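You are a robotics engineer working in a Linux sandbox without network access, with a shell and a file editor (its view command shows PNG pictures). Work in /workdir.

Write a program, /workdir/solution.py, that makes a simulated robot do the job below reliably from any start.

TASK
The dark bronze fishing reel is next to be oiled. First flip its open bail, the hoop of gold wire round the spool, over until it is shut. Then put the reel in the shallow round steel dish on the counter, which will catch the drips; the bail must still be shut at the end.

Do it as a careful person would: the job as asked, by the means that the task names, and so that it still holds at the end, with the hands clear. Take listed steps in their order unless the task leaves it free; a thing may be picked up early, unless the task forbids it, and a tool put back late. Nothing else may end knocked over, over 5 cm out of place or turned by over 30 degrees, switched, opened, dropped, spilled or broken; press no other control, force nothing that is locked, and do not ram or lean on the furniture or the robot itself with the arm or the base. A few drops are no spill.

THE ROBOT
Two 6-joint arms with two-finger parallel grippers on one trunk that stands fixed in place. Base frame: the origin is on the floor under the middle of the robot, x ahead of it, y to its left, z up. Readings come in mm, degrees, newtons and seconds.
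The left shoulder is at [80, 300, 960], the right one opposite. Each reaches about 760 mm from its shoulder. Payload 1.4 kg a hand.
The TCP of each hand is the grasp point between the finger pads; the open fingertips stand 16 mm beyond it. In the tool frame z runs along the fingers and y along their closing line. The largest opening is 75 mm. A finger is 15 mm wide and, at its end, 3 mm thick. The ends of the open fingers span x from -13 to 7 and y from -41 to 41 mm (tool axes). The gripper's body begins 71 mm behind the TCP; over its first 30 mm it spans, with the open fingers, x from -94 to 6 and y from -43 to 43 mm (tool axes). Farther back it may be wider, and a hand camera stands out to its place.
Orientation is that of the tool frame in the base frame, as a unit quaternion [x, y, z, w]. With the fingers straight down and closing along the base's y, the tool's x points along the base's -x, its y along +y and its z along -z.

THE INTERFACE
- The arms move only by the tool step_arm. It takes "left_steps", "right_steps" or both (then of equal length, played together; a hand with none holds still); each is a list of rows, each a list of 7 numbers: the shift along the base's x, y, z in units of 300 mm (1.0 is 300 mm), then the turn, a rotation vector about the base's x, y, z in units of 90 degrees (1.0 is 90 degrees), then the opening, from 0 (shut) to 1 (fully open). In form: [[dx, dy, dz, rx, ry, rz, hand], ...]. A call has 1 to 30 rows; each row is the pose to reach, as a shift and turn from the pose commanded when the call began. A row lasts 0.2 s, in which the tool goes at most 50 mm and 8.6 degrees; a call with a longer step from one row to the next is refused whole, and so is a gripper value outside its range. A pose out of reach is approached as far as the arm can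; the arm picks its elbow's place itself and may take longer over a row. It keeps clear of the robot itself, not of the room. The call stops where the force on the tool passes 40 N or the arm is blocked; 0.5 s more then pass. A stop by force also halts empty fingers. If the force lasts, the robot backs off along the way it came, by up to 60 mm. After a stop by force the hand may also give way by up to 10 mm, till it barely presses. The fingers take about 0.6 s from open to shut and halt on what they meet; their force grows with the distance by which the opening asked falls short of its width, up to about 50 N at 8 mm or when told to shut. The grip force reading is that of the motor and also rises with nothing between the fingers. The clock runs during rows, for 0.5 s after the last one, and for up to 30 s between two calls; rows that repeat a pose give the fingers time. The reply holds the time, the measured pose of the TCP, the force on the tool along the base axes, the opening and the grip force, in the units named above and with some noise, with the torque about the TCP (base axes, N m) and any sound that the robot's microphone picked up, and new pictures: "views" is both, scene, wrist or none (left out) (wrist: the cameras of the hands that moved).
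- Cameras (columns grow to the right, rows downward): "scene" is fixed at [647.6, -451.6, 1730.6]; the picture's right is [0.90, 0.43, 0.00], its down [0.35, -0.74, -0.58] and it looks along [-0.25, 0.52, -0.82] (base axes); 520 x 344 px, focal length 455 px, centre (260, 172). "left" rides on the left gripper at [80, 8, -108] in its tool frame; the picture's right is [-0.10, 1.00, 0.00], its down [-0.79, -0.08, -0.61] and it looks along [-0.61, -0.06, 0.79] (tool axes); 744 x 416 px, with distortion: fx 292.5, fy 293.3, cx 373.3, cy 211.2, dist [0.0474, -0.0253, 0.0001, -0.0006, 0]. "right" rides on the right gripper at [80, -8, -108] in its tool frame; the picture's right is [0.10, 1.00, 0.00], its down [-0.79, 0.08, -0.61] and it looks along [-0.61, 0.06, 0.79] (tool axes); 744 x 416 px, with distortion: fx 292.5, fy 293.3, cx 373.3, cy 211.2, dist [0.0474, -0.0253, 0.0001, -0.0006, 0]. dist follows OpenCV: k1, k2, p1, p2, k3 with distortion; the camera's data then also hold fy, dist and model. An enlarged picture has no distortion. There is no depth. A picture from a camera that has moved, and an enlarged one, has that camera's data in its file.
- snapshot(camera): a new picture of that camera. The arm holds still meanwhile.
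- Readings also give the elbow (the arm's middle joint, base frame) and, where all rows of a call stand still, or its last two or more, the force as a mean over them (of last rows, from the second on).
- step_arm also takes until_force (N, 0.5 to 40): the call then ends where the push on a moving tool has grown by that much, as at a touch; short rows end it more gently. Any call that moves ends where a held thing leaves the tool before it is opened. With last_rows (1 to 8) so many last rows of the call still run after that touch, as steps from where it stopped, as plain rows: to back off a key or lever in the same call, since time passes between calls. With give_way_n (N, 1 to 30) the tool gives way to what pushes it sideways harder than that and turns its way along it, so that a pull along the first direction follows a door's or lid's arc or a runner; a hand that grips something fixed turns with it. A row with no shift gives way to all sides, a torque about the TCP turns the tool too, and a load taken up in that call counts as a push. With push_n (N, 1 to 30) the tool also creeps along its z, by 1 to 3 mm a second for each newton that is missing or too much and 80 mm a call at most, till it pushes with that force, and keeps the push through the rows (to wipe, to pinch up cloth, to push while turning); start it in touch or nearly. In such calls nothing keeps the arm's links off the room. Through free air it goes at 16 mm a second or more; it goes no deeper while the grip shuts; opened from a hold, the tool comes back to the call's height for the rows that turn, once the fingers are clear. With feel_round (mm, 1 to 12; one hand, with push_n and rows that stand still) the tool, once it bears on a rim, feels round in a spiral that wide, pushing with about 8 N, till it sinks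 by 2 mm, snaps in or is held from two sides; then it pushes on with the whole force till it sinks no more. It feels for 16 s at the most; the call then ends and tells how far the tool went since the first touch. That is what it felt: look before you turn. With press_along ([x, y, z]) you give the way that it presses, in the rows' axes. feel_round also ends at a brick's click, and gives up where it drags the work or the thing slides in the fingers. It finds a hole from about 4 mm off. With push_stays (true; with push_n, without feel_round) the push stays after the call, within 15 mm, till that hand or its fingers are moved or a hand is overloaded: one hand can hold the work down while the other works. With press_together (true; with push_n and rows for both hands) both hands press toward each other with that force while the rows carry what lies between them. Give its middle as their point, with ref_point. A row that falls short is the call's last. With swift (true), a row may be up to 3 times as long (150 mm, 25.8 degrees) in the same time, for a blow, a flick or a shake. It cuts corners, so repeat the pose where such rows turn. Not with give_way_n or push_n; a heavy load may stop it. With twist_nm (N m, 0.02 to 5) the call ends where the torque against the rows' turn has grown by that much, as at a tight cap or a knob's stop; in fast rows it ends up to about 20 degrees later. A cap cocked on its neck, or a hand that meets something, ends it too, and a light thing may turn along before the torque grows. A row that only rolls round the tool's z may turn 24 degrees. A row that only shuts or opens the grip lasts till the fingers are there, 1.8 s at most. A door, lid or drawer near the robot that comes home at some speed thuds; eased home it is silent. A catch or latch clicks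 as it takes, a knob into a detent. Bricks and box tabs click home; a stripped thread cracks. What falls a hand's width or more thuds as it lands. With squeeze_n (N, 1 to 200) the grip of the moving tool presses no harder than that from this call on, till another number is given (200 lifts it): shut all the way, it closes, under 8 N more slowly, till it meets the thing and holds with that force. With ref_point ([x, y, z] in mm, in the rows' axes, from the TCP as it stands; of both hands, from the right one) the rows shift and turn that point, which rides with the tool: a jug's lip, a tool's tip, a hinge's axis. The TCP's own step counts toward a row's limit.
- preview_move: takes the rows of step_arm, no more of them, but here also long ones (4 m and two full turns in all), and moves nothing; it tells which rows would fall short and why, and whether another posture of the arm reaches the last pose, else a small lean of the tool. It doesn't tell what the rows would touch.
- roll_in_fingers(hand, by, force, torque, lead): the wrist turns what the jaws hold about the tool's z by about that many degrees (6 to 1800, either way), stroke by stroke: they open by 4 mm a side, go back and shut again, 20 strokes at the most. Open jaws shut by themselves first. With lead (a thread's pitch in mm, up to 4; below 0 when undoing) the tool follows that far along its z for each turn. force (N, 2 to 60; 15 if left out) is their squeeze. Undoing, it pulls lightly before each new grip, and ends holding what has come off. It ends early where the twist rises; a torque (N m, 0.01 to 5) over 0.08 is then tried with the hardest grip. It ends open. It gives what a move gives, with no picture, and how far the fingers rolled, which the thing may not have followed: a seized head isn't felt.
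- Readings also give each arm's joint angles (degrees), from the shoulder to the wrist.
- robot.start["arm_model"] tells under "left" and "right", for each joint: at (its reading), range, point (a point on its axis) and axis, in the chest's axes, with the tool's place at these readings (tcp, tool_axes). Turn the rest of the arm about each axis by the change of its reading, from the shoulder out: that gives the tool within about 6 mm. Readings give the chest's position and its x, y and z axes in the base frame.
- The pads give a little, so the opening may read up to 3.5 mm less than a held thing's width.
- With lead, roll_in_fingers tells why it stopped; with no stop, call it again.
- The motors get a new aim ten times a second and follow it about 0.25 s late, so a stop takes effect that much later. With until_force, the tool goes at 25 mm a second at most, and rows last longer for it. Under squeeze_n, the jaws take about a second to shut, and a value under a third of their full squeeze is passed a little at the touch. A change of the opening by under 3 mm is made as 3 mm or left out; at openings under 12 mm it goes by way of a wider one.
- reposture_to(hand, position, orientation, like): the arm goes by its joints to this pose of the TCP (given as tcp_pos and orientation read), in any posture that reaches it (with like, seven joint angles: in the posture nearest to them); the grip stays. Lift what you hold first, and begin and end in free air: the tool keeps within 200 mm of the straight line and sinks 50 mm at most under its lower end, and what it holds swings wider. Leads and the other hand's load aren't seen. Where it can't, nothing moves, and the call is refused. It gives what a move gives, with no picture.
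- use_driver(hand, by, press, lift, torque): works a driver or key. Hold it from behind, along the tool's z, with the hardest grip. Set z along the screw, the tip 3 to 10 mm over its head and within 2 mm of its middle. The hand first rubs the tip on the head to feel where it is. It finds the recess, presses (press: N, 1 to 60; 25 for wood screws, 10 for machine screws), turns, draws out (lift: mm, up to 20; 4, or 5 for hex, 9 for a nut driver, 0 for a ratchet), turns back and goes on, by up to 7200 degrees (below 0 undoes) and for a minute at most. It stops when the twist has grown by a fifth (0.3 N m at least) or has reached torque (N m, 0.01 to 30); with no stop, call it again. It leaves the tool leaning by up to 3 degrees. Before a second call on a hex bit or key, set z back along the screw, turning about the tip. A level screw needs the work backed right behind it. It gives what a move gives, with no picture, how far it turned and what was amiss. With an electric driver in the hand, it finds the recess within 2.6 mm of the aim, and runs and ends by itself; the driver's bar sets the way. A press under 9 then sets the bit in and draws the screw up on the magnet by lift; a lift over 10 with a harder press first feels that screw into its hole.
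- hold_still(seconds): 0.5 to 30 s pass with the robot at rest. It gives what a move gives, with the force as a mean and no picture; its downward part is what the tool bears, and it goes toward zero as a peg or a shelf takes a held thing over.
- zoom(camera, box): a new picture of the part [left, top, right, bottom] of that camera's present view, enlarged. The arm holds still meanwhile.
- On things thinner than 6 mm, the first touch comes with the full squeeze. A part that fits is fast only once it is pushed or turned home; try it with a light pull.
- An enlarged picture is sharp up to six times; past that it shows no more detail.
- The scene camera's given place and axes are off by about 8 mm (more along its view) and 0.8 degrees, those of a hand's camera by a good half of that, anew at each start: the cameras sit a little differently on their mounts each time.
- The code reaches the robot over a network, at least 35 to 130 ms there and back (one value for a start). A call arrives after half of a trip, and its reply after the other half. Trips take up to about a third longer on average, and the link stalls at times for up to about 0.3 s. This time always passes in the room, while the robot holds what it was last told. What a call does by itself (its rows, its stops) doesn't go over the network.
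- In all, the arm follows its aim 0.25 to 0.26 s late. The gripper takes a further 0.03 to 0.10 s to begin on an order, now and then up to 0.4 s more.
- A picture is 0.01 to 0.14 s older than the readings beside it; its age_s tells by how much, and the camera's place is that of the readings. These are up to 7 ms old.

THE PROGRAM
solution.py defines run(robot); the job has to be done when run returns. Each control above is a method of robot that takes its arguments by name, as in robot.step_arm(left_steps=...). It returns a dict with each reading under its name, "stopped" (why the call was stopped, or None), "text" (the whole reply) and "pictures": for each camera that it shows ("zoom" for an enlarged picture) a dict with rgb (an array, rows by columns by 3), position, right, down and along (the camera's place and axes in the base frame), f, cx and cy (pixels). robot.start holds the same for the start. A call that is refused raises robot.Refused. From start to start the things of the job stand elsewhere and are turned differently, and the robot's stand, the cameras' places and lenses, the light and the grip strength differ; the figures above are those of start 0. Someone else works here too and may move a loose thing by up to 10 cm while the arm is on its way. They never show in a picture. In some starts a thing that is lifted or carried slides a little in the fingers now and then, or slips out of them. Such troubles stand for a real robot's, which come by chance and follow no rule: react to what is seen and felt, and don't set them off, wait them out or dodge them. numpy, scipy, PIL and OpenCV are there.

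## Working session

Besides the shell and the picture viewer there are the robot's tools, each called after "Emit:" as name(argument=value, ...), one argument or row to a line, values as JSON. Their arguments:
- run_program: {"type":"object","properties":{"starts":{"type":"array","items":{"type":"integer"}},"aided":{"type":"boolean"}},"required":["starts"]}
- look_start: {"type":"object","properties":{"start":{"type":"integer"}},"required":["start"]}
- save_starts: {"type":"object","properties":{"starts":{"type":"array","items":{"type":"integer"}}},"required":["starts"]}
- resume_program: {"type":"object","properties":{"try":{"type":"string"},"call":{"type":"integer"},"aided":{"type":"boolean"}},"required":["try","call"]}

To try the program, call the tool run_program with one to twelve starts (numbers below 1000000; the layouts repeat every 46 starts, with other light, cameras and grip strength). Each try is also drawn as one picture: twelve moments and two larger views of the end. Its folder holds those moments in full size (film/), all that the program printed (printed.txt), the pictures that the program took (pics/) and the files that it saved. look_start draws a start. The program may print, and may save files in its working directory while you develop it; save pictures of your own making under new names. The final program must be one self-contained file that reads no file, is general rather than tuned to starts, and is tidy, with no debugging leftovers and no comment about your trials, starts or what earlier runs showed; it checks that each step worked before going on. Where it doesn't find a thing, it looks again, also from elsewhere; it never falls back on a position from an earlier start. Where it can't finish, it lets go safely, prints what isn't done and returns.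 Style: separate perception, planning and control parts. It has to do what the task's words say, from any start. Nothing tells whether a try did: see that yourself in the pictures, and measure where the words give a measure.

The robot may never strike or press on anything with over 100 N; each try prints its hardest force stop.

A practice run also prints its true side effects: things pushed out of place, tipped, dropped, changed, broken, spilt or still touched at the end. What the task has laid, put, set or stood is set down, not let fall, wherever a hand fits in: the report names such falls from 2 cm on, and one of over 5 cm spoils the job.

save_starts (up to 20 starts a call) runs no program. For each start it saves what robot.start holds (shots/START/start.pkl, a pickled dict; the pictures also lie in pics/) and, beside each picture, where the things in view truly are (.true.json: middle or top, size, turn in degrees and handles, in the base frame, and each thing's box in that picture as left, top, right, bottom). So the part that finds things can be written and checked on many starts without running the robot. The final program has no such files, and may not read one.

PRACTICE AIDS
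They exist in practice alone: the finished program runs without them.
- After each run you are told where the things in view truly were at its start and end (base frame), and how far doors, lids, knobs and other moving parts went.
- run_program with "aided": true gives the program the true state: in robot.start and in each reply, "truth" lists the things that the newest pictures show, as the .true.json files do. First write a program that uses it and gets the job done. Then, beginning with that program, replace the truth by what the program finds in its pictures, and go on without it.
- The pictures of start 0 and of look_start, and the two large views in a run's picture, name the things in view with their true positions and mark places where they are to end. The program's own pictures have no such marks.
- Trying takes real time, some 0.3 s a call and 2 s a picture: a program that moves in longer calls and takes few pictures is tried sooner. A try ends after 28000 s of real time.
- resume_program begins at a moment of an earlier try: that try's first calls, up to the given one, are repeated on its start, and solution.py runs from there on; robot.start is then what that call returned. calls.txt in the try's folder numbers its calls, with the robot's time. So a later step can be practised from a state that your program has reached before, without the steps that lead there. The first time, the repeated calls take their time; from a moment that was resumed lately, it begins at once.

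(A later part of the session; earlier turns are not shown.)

Emit:
run_program(
  starts=[379,380,381,382,383,384,385,386,387,388,389,390],
)

```text
start 379: the program ran to its end; ended at 184 s after 72 calls; force stops 0; side effects: none; picture: runs/044_start379/film.png
truly, at the start (base frame, mm): bronze reel bail middle [526.0, 68.0, 987.0], turned to 118.0 degrees (shut 0.0, open 118.0); bronze reel middle [496.0, 2.0, 949.0], turned -69.0 degrees; parts dish middle [453.0, -157.0, 911.0], turned 43.0 degrees; bronze reel drag knob middle [505.0, 55.0, 1002.0], turned -69.0 degrees; bronze reel spool middle [517.0, 40.0, 980.0], turned -69.0 degrees; bronze reel crank middle [520.0, 49.0, 917.0], turned to -0.3 degrees (shut 0.0, open 360.0); bronze reel rotor middle [526.0, 27.0, 960.0], turned to -1.7 degrees (shut 0.0, open 360.0)
truly, at the end (base frame, mm): bronze reel bail middle [471.0, -135.0, 1003.0], turned to -0.0 degrees (shut 0.0, open 118.0); bronze reel middle [427.0, -167.0, 951.0], turned -79.0 degrees; parts dish middle [453.0, -157.0, 911.0], turned 43.0 degrees; bronze reel drag knob middle [439.0, -114.0, 1003.0], turned -79.0 degrees; bronze reel spool middle [450.0, -131.0, 982.0], turned -79.0 degrees; bronze reel rotor middle [460.0, -145.0, 963.0], turned to -2.8 degrees (shut 0.0, open 360.0); bronze reel crank middle [458.0, -124.0, 920.0], turned to -0.5 degrees (shut 0.0, open 360.0)
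truly, parts that move: bronze reel bail turns from 0 (shut) to 118 (open) degrees: 118 at the start, -0 to 118 on the way, -0 at the end; bronze reel crank turns from 0 (shut) to 360 (open) degrees: -0.3 at the start, -0.7 to -0.3 on the way, -0.5 at the end; bronze reel rotor turns from 0 (shut) to 360 (open) degrees: -1.7 at the start, -3.6 to -1.7 on the way, -2.8 at the end; bronze reel grip turns from 0 (shut) to 360 (open) degrees: 1.9 at the start, 1.9 to 14.8 on the way, 14.8 at the end; small silver reel rotor turns from 0 (shut) to 360 (open) degrees: -0 at the start, -0 to -0 on the way, -0 at the end; small silver reel bail turns from 0 (shut) to 118 (open) degrees: -0 at the start, -0 to -0 on the way, -0 at the end; small silver reel crank turns from 0 (shut) to 360 (open) degrees: -0 at the start, -0 to -0 on the way, -0 at the end; small silver reel grip turns from 0 (shut) to 360 (open) degrees: 0 at the start, 0 to 0 on the way, 0 at the end
Done: the bail is shut and the reel lies in the dish.

start 380: the program ran to its end; ended at 347 s after 151 calls; force stops 0; side effects: none; picture: runs/044_start380/film.png
truly, at the start (base frame, mm): bronze reel bail middle [653.0, 120.0, 987.0], turned to 118.0 degrees (shut 0.0, open 118.0); bronze reel middle [590.0, 157.0, 949.0], turned -166.0 degrees; parts dish middle [517.0, -227.0, 911.0], turned -140.0 degrees; bronze reel rotor middle [612.0, 124.0, 960.0], turned to -1.8 degrees (shut 0.0, open 360.0); bronze reel spool middle [626.0, 132.0, 980.0], turned -166.0 degrees; bronze reel anti-reverse switch middle [604.0, 93.0, 944.0], turned to -22.0 degrees (shut -22.0, open 22.0); bronze reel crank middle [634.0, 128.0, 917.0], turned to -0.3 degrees (shut 0.0, open 360.0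); bronze reel grip middle [687.0, 142.0, 917.0], turned to 1.9 degrees (shut 0.0, open 360.0)
truly, at the end (base frame, mm): bronze reel bail middle [535.0, -212.0, 1003.0], turned to -0.0 degrees (shut 0.0, open 118.0); bronze reel middle [483.0, -228.0, 951.0], turned -98.0 degrees; parts dish middle [517.0, -227.0, 911.0], turned -140.0 degrees; bronze reel drag knob middle [511.0, -182.0, 1003.0], turned -98.0 degrees; bronze reel spool middle [516.0, -202.0, 982.0], turned -98.0 degrees; bronze reel rotor middle [520.0, -218.0, 963.0], turned to -3.5 degrees (shut 0.0, open 360.0); bronze reel anti-reverse switch middle [548.0, -237.0, 950.0], turned to -22.0 degrees (shut -22.0, open 22.0); bronze reel crank middle [526.0, -198.0, 920.0], turned to -0.7 degrees (shut 0.0, open 360.0)
truly, parts that move: bronze reel bail turns from 0 (shut) to 118 (open) degrees: 118 at the start, -0 to 118 on the way, -0 at the end; bronze reel rotor turns from 0 (shut) to 360 (open) degrees: -1.8 at the start, -3.6 to -1.8 on the way, -3.5 at the end; bronze reel anti-reverse switch turns from -22 (shut) to 22 (open) degrees: -22 at the start, -22 to -22 on the way, -22 at the end; bronze reel crank turns from 0 (shut) to 360 (open) degrees: -0.3 at the start, -0.7 to -0.3 on the way, -0.7 at the end; bronze reel grip turns from 0 (shut) to 360 (open) degrees: 1.9 at the start, 1.9 to 8.1 on the way, 8 at the end; small silver reel rotor turns from 0 (shut) to 360 (open) degrees: -0 at the start, -0 to -0 on the way, -0 at the end; small silver reel bail turns from 0 (shut) to 118 (open) degrees: -0 at the start, -0 to -0 on the way, -0 at the end; small silver reel crank turns from 0 (shut) to 360 (open) degrees: -0 at the start, -0 to -0 on the way, -0 at the end
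Done: the bail is shut and the reel lies in the dish.

start 381: the program ran to its end; ended at 280 s after 122 calls; force stops 0; side effects: none; picture: runs/044_start381/film.png
truly, at the start (base frame, mm): bronze reel bail middle [701.0, 211.0, 987.0], turned to 118.0 degrees (shut 0.0, open 118.0); bronze reel middle [636.0, 242.0, 949.0], turned -161.0 degrees; parts dish middle [529.0, -146.0, 911.0], turned 64.0 degrees; bronze reel rotor middle [660.0, 211.0, 960.0], turned to -1.8 degrees (shut 0.0, open 360.0); bronze reel spool middle [673.0, 220.0, 980.0], turned -161.0 degrees; bronze reel drag knob middle [688.0, 231.0, 1002.0], turned -161.0 degrees; bronze reel grip middle [734.0, 236.0, 917.0], turned to 1.9 degrees (shut 0.0, open 360.0)
truly, at the end (base frame, mm): bronze reel bail middle [559.0, -137.0, 1004.0], turned to -0.0 degrees (shut 0.0, open 118.0); bronze reel middle [507.0, -144.0, 950.0], turned -109.0 degrees; parts dish middle [531.0, -147.0, 911.0], turned 64.0 degrees
truly, parts that move: bronze reel bail turns from 0 (shut) to 118 (open) degrees: 118 at the start, -0 to 118 on the way, -0 at the end; bronze reel rotor turns from 0 (shut) to 360 (open) degrees: -1.8 at the start, -3.8 to -1 on the way, -1.9 at the end; bronze reel grip turns from 0 (shut) to 360 (open) degrees: 1.9 at the start, 1.9 to 9.5 on the way, 9.5 at the end; small silver reel rotor turns from 0 (shut) to 360 (open) degrees: -0 at the start, -0 to -0 on the way, -0 at the end; small silver reel bail turns from 0 (shut) to 118 (open) degrees: -0 at the start, -0 to -0 on the way, -0 at the end; small silver reel crank turns from 0 (shut) to 360 (open) degrees: -0 at the start, -0 to -0 on the way, -0 at the end; small silver reel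 grip turns from 0 (shut) to 360 (open) degrees: 0 at the start, 0 to 0 on the way, 0 at the end; bronze reel anti-reverse switch turns from -22 (shut) to 22 (open) degrees: -22 at the start, -22 to -22 on the way, -22 at the end
Done: the bail is shut and the reel lies in the dish.

start 382: the program ran to its end; ended at 390 s after 138 calls; force stops 0; side effects: none; picture: runs/044_start382/film.png
truly, at the start (base frame, mm): bronze reel bail middle [519.0, 61.0, 986.0], turned to 118.0 degrees (shut 0.0, open 118.0); bronze reel middle [587.0, 34.0, 949.0], turned 22.0 degrees; parts dish middle [435.0, -59.0, 911.0], turned 159.0 degrees; bronze reel grip middle [488.0, 34.0, 917.0], turned to 1.7 degrees (shut 0.0, open 360.0); bronze reel drag knob middle [533.0, 42.0, 1002.0], turned 22.0 degrees; bronze reel spool middle [548.0, 53.0, 980.0], turned 22.0 degrees; bronze reel rotor middle [560.0, 64.0, 960.0], turned to -2.7 degrees (shut 0.0, open 360.0); bronze reel crank middle [539.0, 56.0, 917.0], turned to -0.5 degrees (shut 0.0, open 360.0)
truly, at the end (base frame, mm): bronze reel bail middle [407.0, -48.0, 1004.0], turned to -0.0 degrees (shut 0.0, open 118.0); bronze reel middle [445.0, -86.0, 951.0], turned 20.0 degrees; parts dish middle [435.0, -59.0, 911.0], turned 159.0 degrees; bronze reel drag knob middle [391.0, -83.0, 1003.0], turned 20.0 degrees; bronze reel spool middle [406.0, -69.0, 982.0], turned 20.0 degrees; bronze reel grip middle [347.0, -84.0, 917.0], turned to 4.3 degrees (shut 0.0, open 360.0); bronze reel rotor middle [419.0, -58.0, 963.0], turned to -1.7 degrees (shut 0.0, open 360.0)
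truly, parts that move: bronze reel bail turns from 0 (shut) to 118 (open) degrees: 118 at the start, -0 to 118 on the way, -0 at the end; bronze reel grip turns from 0 (shut) to 360 (open) degrees: 1.7 at the start, 1.6 to 5.9 on the way, 4.3 at the end; bronze reel rotor turns from 0 (shut) to 360 (open) degrees: -2.7 at the start, -3.6 to -1.7 on the way, -1.7 at the end; bronze reel crank turns from 0 (shut) to 360 (open) degrees: -0.5 at the start, -0.7 to -0.3 on the way, -0.3 at the end; small silver reel rotor turns from 0 (shut) to 360 (open) degrees: -0 at the start, -0 to -0 on the way, -0 at the end; bronze reel anti-reverse switch turns from -22 (shut) to 22 (open) degrees: -22 at the start, -22 to -22 on the way, -22 at the end; large silver reel bail turns from 0 (shut) to 118 (open) degrees: -0 at the start, -0 to -0 on the way, -0 at the end; medium silver reel rotor turns from 0 (shut) to 360 (open) degrees: -0 at the start, -0 to -0 on the way, -0 at the end
Done: the bail is shut and the reel lies in the dish.

start 383: the program ran to its end; ended at 194 s after 77 calls; force stops 0; side effects: none; picture: runs/044_start383/film.png
truly, at the start (base frame, mm): bronze reel bail middle [539.0, 79.0, 986.0], turned to 118.0 degrees (shut 0.0, open 118.0); bronze reel middle [594.0, 126.0, 949.0], turned 84.0 degrees; parts dish middle [518.0, -113.0, 911.0], turned 25.0 degrees; bronze reel rotor middle [556.0, 116.0, 960.0], turned to -2.8 degrees (shut 0.0, open 360.0); bronze reel spool middle [559.0, 100.0, 980.0], turned 84.0 degrees; bronze reel drag knob middle [563.0, 82.0, 1002.0], turned 84.0 degrees; bronze reel grip middle [548.0, 39.0, 917.0], turned to 1.8 degrees (shut 0.0, open 360.0)
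truly, at the end (base frame, mm): bronze reel bail middle [496.0, -126.0, 1005.0], turned to -0.0 degrees (shut 0.0, open 118.0); bronze reel middle [544.0, -111.0, 951.0], turned 83.0 degrees; parts dish middle [518.0, -113.0, 911.0], turned 25.0 degrees; bronze reel drag knob middle [516.0, -158.0, 1003.0], turned 83.0 degrees; bronze reel spool middle [511.0, -139.0, 982.0], turned 83.0 degrees; bronze reel grip middle [496.0, -198.0, 917.0], turned to 6.7 degrees (shut 0.0, open 360.0); bronze reel rotor middle [507.0, -122.0, 963.0], turned to 6.1 degrees (shut 0.0, open 360.0); bronze reel anti-reverse switch middle [479.0, -105.0, 950.0], turned to -22.0 degrees (shut -22.0, open 22.0)
truly, parts that move: bronze reel bail turns from 0 (shut) to 118 (open) degrees: 118 at the start, -0 to 118 on the way, -0 at the end; bronze reel rotor turns from 0 (shut) to 360 (open) degrees: -2.8 at the start, -3.6 to 7.5 on the way, 6.1 at the end; bronze reel grip turns from 0 (shut) to 360 (open) degrees: 1.8 at the start, 1.8 to 6.7 on the way, 6.7 at the end; bronze reel anti-reverse switch turns from -22 (shut) to 22 (open) degrees: -22 at the start, -22 to -22 on the way, -22 at the end; large silver reel bail turns from 0 (shut) to 118 (open) degrees: -0 at the start, -0 to -0 on the way, -0 at the end; medium silver reel rotor turns from 0 (shut) to 360 (open) degrees: -0 at the start, -0 to -0 on the way, -0 at the end; medium silver reel bail turns from 0 (shut) to 118 (open) degrees: -0 at the start, -0 to -0 on the way, -0 at the end; bronze reel crank turns from 0 (shut) to 360 (open) degrees: -0.5 at the start, -0.7 to 1.4 on the way, 1.2 at the end
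Done: the bail is shut and the reel lies in the dish.

start 384: the program ran to its end; ended at 277 s after 117 calls; force stops 0; side effects: none; picture: runs/044_start384/film.png
truly, at the start (base frame, mm): bronze reel bail middle [651.0, -13.0, 986.0], turned to 118.0 degrees (shut 0.0, open 118.0); bronze reel middle [618.0, 53.0, 949.0], turned 161.0 degrees; parts dish middle [557.0, -179.0, 911.0], turned 105.0 degrees; bronze reel rotor middle [618.0, 13.0, 960.0], turned to -2.8 degrees (shut 0.0, open 360.0); bronze reel anti-reverse switch middle [595.0, -9.0, 944.0], turned to -22.0 degrees (shut -22.0, open 22.0); bronze reel spool middle [635.0, 12.0, 980.0], turned 161.0 degrees
truly, at the end (base frame, mm): bronze reel bail middle [577.0, -157.0, 1003.0], turned to -0.0 degrees (shut 0.0, open 118.0); bronze reel middle [527.0, -179.0, 951.0], turned -92.0 degrees; parts dish middle [557.0, -179.0, 911.0], turned 105.0 degrees; bronze reel drag knob middle [550.0, -130.0, 1003.0], turned -92.0 degrees; bronze reel spool middle [557.0, -149.0, 982.0], turned -92.0 degrees; bronze reel rotor middle [563.0, -165.0, 963.0], turned to -3.5 degrees (shut 0.0, open 360.0)
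truly, parts that move: bronze reel bail turns from 0 (shut) to 118 (open) degrees: 118 at the start, -0 to 118 on the way, -0 at the end; bronze reel rotor turns from 0 (shut) to 360 (open) degrees: -2.8 at the start, -3.8 to -2.8 on the way, -3.5 at the end; bronze reel anti-reverse switch turns from -22 (shut) to 22 (open) degrees: -22 at the start, -22 to -22 on the way, -22 at the end; small silver reel rotor turns from 0 (shut) to 360 (open) degrees: -0 at the start, -0 to -0 on the way, -0 at the end; small silver reel crank turns from 0 (shut) to 360 (open) degrees: -0 at the start, -0 to -0 on the way, -0 at the end; small silver reel grip turns from 0 (shut) to 360 (open) degrees: 0 at the start, 0 to 0 on the way, 0 at the end; bronze reel crank turns from 0 (shut) to 360 (open) degrees: -0.5 at the start, -0.7 to -0.5 on the way, -0.7 at the end; bronze reel grip turns from 0 (shut) to 360 (open) degrees: 1.7 at the start, 1.7 to 6.8 on the way, 6.8 at the end
Done: the bail is shut and the reel lies in the dish.

start 385: the program ran to its end; ended at 194 s after 76 calls; force stops 0; side effects: none; picture: runs/044_start385/film.png
truly, at the start (base frame, mm): bronze reel bail middle [580.0, 78.0, 987.0], turned to 118.0 degrees (shut 0.0, open 118.0); bronze reel middle [511.0, 56.0, 949.0], turned -118.0 degrees; parts dish middle [527.0, -231.0, 911.0], turned 171.0 degrees; bronze reel drag knob middle [556.0, 84.0, 1002.0], turned -118.0 degrees; bronze reel spool middle [553.0, 66.0, 980.0], turned -118.0 degrees; bronze reel rotor middle [549.0, 50.0, 960.0], turned to -1.8 degrees (shut 0.0, open 360.0); bronze reel anti-reverse switch middle [568.0, 23.0, 944.0], turned to -22.0 degrees (shut -22.0, open 22.0)
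truly, at the end (base frame, mm): bronze reel bail middle [548.0, -216.0, 1003.0], turned to -0.0 degrees (shut 0.0, open 118.0); bronze reel middle [496.0, -230.0, 951.0], turned -101.0 degrees; parts dish middle [527.0, -231.0, 911.0], turned 171.0 degrees; bronze reel drag knob middle [526.0, -185.0, 1003.0], turned -101.0 degrees; bronze reel spool middle [530.0, -204.0, 982.0], turned -101.0 degrees; bronze reel rotor middle [533.0, -221.0, 963.0], turned to -3.1 degrees (shut 0.0, open 360.0); bronze reel anti-reverse switch middle [560.0, -240.0, 950.0], turned to -22.0 degrees (shut -22.0, open 22.0)
truly, parts that move: bronze reel bail turns from 0 (shut) to 118 (open) degrees: 118 at the start, -0 to 118 on the way, -0 at the end; bronze reel rotor turns from 0 (shut) to 360 (open) degrees: -1.8 at the start, -3.9 to -1.8 on the way, -3.1 at the end; bronze reel anti-reverse switch turns from -22 (shut) to 22 (open) degrees: -22 at the start, -22 to -22 on the way, -22 at the end; small silver reel rotor turns from 0 (shut) to 360 (open) degrees: -0 at the start, -0 to -0 on the way, -0 at the end; small silver reel crank turns from 0 (shut) to 360 (open) degrees: -0 at the start, -0 to -0 on the way, -0 at the end; bronze reel crank turns from 0 (shut) to 360 (open) degrees: -0.3 at the start, -0.7 to -0.3 on the way, -0.6 at the end; bronze reel grip turns from 0 (shut) to 360 (open) degrees: 1.9 at the start, 1.9 to 5.1 on the way, 5 at the end; small silver reel bail turns from 0 (shut) to 118 (open) degrees: -0 at the start, -0 to -0 on the way, -0 at the end
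Done: the bail is shut and the reel lies in the dish.

start 386: the program ran to its end; ended at 191 s after 80 calls; force stops 0; side effects: none; picture: runs/044_start386/film.png
truly, at the start (base frame, mm): bronze reel bail middle [564.0, 73.0, 986.0], turned to 118.0 degrees (shut 0.0, open 118.0); bronze reel middle [496.0, 100.0, 949.0], turned -157.0 degrees; parts dish middle [477.0, -157.0, 911.0], turned 84.0 degrees; bronze reel rotor middle [522.0, 71.0, 960.0], turned to -2.7 degrees (shut 0.0, open 360.0); bronze reel crank middle [544.0, 78.0, 917.0], turned to -0.5 degrees (shut 0.0, open 360.0); bronze reel spool middle [535.0, 81.0, 980.0], turned -157.0 degrees; bronze reel drag knob middle [549.0, 93.0, 1002.0], turned -157.0 degrees; bronze reel grip middle [594.0, 100.0, 917.0], turned to 1.6 degrees (shut 0.0, open 360.0)
truly, at the end (base frame, mm): bronze reel bail middle [498.0, -167.0, 1003.0], turned to -0.0 degrees (shut 0.0, open 118.0); bronze reel middle [459.0, -129.0, 951.0], turned -160.0 degrees; parts dish middle [477.0, -157.0, 911.0], turned 84.0 degrees; bronze reel rotor middle [486.0, -157.0, 963.0], turned to -3.5 degrees (shut 0.0, open 360.0); bronze reel spool middle [499.0, -146.0, 982.0], turned -160.0 degrees; bronze reel drag knob middle [513.0, -133.0, 1003.0], turned -160.0 degrees
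truly, parts that move: bronze reel bail turns from 0 (shut) to 118 (open) degrees: 118 at the start, -0 to 118 on the way, -0 at the end; bronze reel rotor turns from 0 (shut) to 360 (open) degrees: -2.7 at the start, -4.1 to -2.7 on the way, -3.5 at the end; bronze reel crank turns from 0 (shut) to 360 (open) degrees: -0.5 at the start, -0.8 to -0.5 on the way, -0.7 at the end; bronze reel grip turns from 0 (shut) to 360 (open) degrees: 1.6 at the start, 1.6 to 11.4 on the way, 11.3 at the end; medium silver reel rotor turns from 0 (shut) to 360 (open) degrees: -0 at the start, -0 to -0 on the way, -0 at the end; large silver reel bail turns from 0 (shut) to 118 (open) degrees: -0 at the start, -0 to -0 on the way, -0 at the end; medium silver reel bail turns from 0 (shut) to 118 (open) degrees: -0 at the start, -0 to -0 on the way, -0 at the end; bronze reel anti-reverse switch turns from -22 (shut) to 22 (open) degrees: -22 at the start, -22 to -22 on the way, -22 at the end
Done: the bail is shut and the reel lies in the dish.

start 387: the program ran to its end; ended at 192 s after 75 calls; force stops 0; side effects: none; picture: runs/044_start387/film.png
truly, at the start (base frame, mm): bronze reel bail middle [566.0, 140.0, 987.0], turned to 118.0 degrees (shut 0.0, open 118.0); bronze reel middle [497.0, 165.0, 949.0], turned -156.0 degrees; parts dish middle [565.0, -41.0, 911.0], turned -41.0 degrees; bronze reel spool middle [537.0, 147.0, 980.0], turned -156.0 degrees; bronze reel rotor middle [524.0, 137.0, 960.0], turned to -2.0 degrees (shut 0.0, open 360.0); bronze reel grip middle [596.0, 167.0, 917.0], turned to 1.8 degrees (shut 0.0, open 360.0)
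truly, at the end (base frame, mm): bronze reel bail middle [591.0, -50.0, 1003.0], turned to -0.0 degrees (shut 0.0, open 118.0); bronze reel middle [546.0, -19.0, 951.0], turned -150.0 degrees; parts dish middle [565.0, -41.0, 911.0], turned -41.0 degrees
truly, parts that move: bronze reel bail turns from 0 (shut) to 118 (open) degrees: 118 at the start, -0 to 118 on the way, -0 at the end; bronze reel rotor turns from 0 (shut) to 360 (open) degrees: -2 at the start, -4 to -2 on the way, -3.5 at the end; bronze reel grip turns from 0 (shut) to 360 (open) degrees: 1.8 at the start, 1.8 to 10.1 on the way, 2.2 at the end; small silver reel rotor turns from 0 (shut) to 360 (open) degrees: -0 at the start, -0 to -0 on the way, -0 at the end; medium silver reel rotor turns from 0 (shut) to 360 (open) degrees: -0 at the start, -0 to -0 on the way, -0 at the end; medium silver reel bail turns from 0 (shut) to 118 (open) degrees: -0 at the start, -0 to -0 on the way, -0 at the end; bronze reel crank turns from 0 (shut) to 360 (open) degrees: -0.4 at the start, -0.8 to -0.4 on the way, -0.7 at the end; large silver reel bail turns from 0 (shut) to 118 (open) degrees: -0 at the start, -0 to -0 on the way, -0 at the end
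Done: the bail is shut and the reel lies in the dish.

start 388: the program ran to its end; ended at 198 s after 75 calls; force stops 0; side effects: none; picture: runs/044_start388/film.png
truly, at the start (base frame, mm): bronze reel bail middle [626.0, 129.0, 987.0], turned to 118.0 degrees (shut 0.0, open 118.0); bronze reel middle [690.0, 164.0, 949.0], turned 73.0 degrees; parts dish middle [581.0, -216.0, 911.0], turned -61.0 degrees; bronze reel crank middle [643.0, 140.0, 917.0], turned to -0.3 degrees (shut 0.0, open 360.0); bronze reel rotor middle [650.0, 162.0, 960.0], turned to -1.7 degrees (shut 0.0, open 360.0); bronze reel spool middle [650.0, 146.0, 980.0], turned 73.0 degrees; bronze reel grip middle [627.0, 88.0, 917.0], turned to 1.9 degrees (shut 0.0, open 360.0); bronze reel drag knob middle [650.0, 127.0, 1002.0], turned 73.0 degrees
truly, at the end (base frame, mm): bronze reel bail middle [558.0, -190.0, 1003.0], turned to -0.0 degrees (shut 0.0, open 118.0); bronze reel middle [582.0, -238.0, 951.0], turned 1.0 degrees; parts dish middle [580.0, -216.0, 911.0], turned -61.0 degrees; bronze reel drag knob middle [532.0, -218.0, 1003.0], turned 1.0 degrees; bronze reel spool middle [550.0, -210.0, 982.0], turned 1.0 degrees; bronze reel grip middle [490.0, -205.0, 917.0], turned to 3.4 degrees (shut 0.0, open 360.0)
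truly, parts that move: bronze reel bail turns from 0 (shut) to 118 (open) degrees: 118 at the start, -0 to 118 on the way, -0 at the end; bronze reel crank turns from 0 (shut) to 360 (open) degrees: -0.3 at the start, -0.7 to -0.2 on the way, -0.6 at the end; bronze reel rotor turns from 0 (shut) to 360 (open) degrees: -1.7 at the start, -3.7 to -1.2 on the way, -3.1 at the end; bronze reel grip turns from 0 (shut) to 360 (open) degrees: 1.9 at the start, 1.9 to 5 on the way, 3.4 at the end; small silver reel rotor turns from 0 (shut) to 360 (open) degrees: -0 at the start, -0 to -0 on the way, -0 at the end; small silver reel bail turns from 0 (shut) to 118 (open) degrees: -0 at the start, -0 to -0 on the way, -0 at the end; small silver reel crank turns from 0 (shut) to 360 (open) degrees: -0 at the start, -0 to -0 on the way, -0 at the end; bronze reel anti-reverse switch turns from -22 (shut) to 22 (open) degrees: -22 at the start, -22 to -22 on the way, -22 at the end
Done: the bail is shut and the reel lies in the dish.

start 389: the program ran to its end; ended at 273 s after 114 calls; force stops 0; side effects: none; picture: runs/044_start389/film.png
truly, at the start (base frame, mm): bronze reel bail middle [675.0, 175.0, 987.0], turned to 118.0 degrees (shut 0.0, open 118.0); bronze reel middle [633.0, 235.0, 949.0], turned 169.0 degrees; parts dish middle [524.0, -103.0, 911.0], turned -140.0 degrees; bronze reel anti-reverse switch middle [619.0, 171.0, 944.0], turned to -22.0 degrees (shut -22.0, open 22.0); bronze reel rotor middle [639.0, 196.0, 960.0], turned to -2.4 degrees (shut 0.0, open 360.0); bronze reel spool middle [655.0, 198.0, 980.0], turned 169.0 degrees; bronze reel drag knob middle [674.0, 199.0, 1002.0], turned 169.0 degrees; bronze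 reel crank middle [661.0, 190.0, 917.0], turned to -0.5 degrees (shut 0.0, open 360.0); bronze reel grip middle [715.0, 180.0, 917.0], turned to 2.1 degrees (shut 0.0, open 360.0)
truly, at the end (base frame, mm): bronze reel bail middle [553.0, -102.0, 1003.0], turned to -0.0 degrees (shut 0.0, open 118.0); bronze reel middle [500.0, -88.0, 951.0], turned -129.0 degrees; parts dish middle [524.0, -103.0, 911.0], turned -140.0 degrees
truly, parts that move: bronze reel bail turns from 0 (shut) to 118 (open) degrees: 118 at the start, -0 to 118 on the way, -0 at the end; bronze reel anti-reverse switch turns from -22 (shut) to 22 (open) degrees: -22 at the start, -22 to -22 on the way, -22 at the end; bronze reel rotor turns from 0 (shut) to 360 (open) degrees: -2.4 at the start, -4.1 to -2 on the way, -3.5 at the end; bronze reel crank turns from 0 (shut) to 360 (open) degrees: -0.5 at the start, -0.8 to -0.4 on the way, -0.7 at the end; bronze reel grip turns from 0 (shut) to 360 (open) degrees: 2.1 at the start, 2.1 to 9.6 on the way, 9.1 at the end; medium silver reel rotor turns from 0 (shut) to 360 (open) degrees: -0 at the start, -0 to -0 on the way, -0 at the end; large silver reel bail turns from 0 (shut) to 118 (open) degrees: -0 at the start, -0 to -0 on the way, -0 at the end; small silver reel rotor turns from 0 (shut) to 360 (open) degrees: -0 at the start, -0 to -0 on the way, -0 at the end
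Done: the bail is shut and the reel lies in the dish.

start 390: the program ran to its end; ended at 294 s after 117 calls; force stops 0; side effects: none; picture: runs/044_start390/film.png
truly, at the start (base frame, mm): bronze reel bail middle [671.0, 65.0, 987.0], turned to 118.0 degrees (shut 0.0, open 118.0); bronze reel middle [685.0, 136.0, 949.0], turned 123.0 degrees; parts dish middle [637.0, -170.0, 911.0], turned -90.0 degrees; bronze reel rotor middle [661.0, 105.0, 960.0], turned to -1.9 degrees (shut 0.0, open 360.0); bronze reel crank middle [673.0, 85.0, 917.0], turned to -0.4 degrees (shut 0.0, open 360.0); bronze reel spool middle [674.0, 95.0, 980.0], turned 123.0 degrees; bronze reel drag knob middle [688.0, 82.0, 1002.0], turned 123.0 degrees; bronze reel grip middle [703.0, 39.0, 917.0], turned to 2.0 degrees (shut 0.0, open 360.0)
truly, at the end (base frame, mm): bronze reel bail middle [611.0, -164.0, 1005.0], turned to -0.0 degrees (shut 0.0, open 118.0); bronze reel middle [653.0, -186.0, 951.0], turned 39.0 degrees; parts dish middle [637.0, -170.0, 911.0], turned -90.0 degrees; bronze reel drag knob middle [601.0, -201.0, 1003.0], turned 39.0 degrees
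truly, parts that move: bronze reel bail turns from 0 (shut) to 118 (open) degrees: 118 at the start, -0 to 118 on the way, -0 at the end; bronze reel rotor turns from 0 (shut) to 360 (open) degrees: -1.9 at the start, -1.9 to 13.7 on the way, 10.6 at the end; bronze reel crank turns from 0 (shut) to 360 (open) degrees: -0.4 at the start, -0.4 to 2.6 on the way, 2 at the end; bronze reel grip turns from 0 (shut) to 360 (open) degrees: 2 at the start, -76.4 to 3 on the way, -63.3 at the end; bronze reel anti-reverse switch turns from -22 (shut) to 22 (open) degrees: -22 at the start, -22 to -22 on the way, -22 at the end; small silver reel rotor turns from 0 (shut) to 360 (open) degrees: -0 at the start, -0 to -0 on the way, -0 at the end; medium silver reel rotor turns from 0 (shut) to 360 (open) degrees: -0 at the start, -0 to -0 on the way, -0 at the end; large silver reel bail turns from 0 (shut) to 118 (open) degrees: -0 at the start, -0 to -0 on the way, -0 at the end
Done: the bail is shut and the reel lies in the dish.
```

```bash
cd /workdir && md5sum solution.py dev/final_041.py && wc -l solution.py && python -c "import ast;ast.parse(open('solution.py').read());print('ok')" && grep -nE "open\(|pickle|truth|imwrite|np\.save|\.save\(" solution.py | head
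```

```text
6187020be3d57f4ec121b7a16c212187  solution.py
6187020be3d57f4ec121b7a16c212187  dev/final_041.py
1891 solution.py
ok
```

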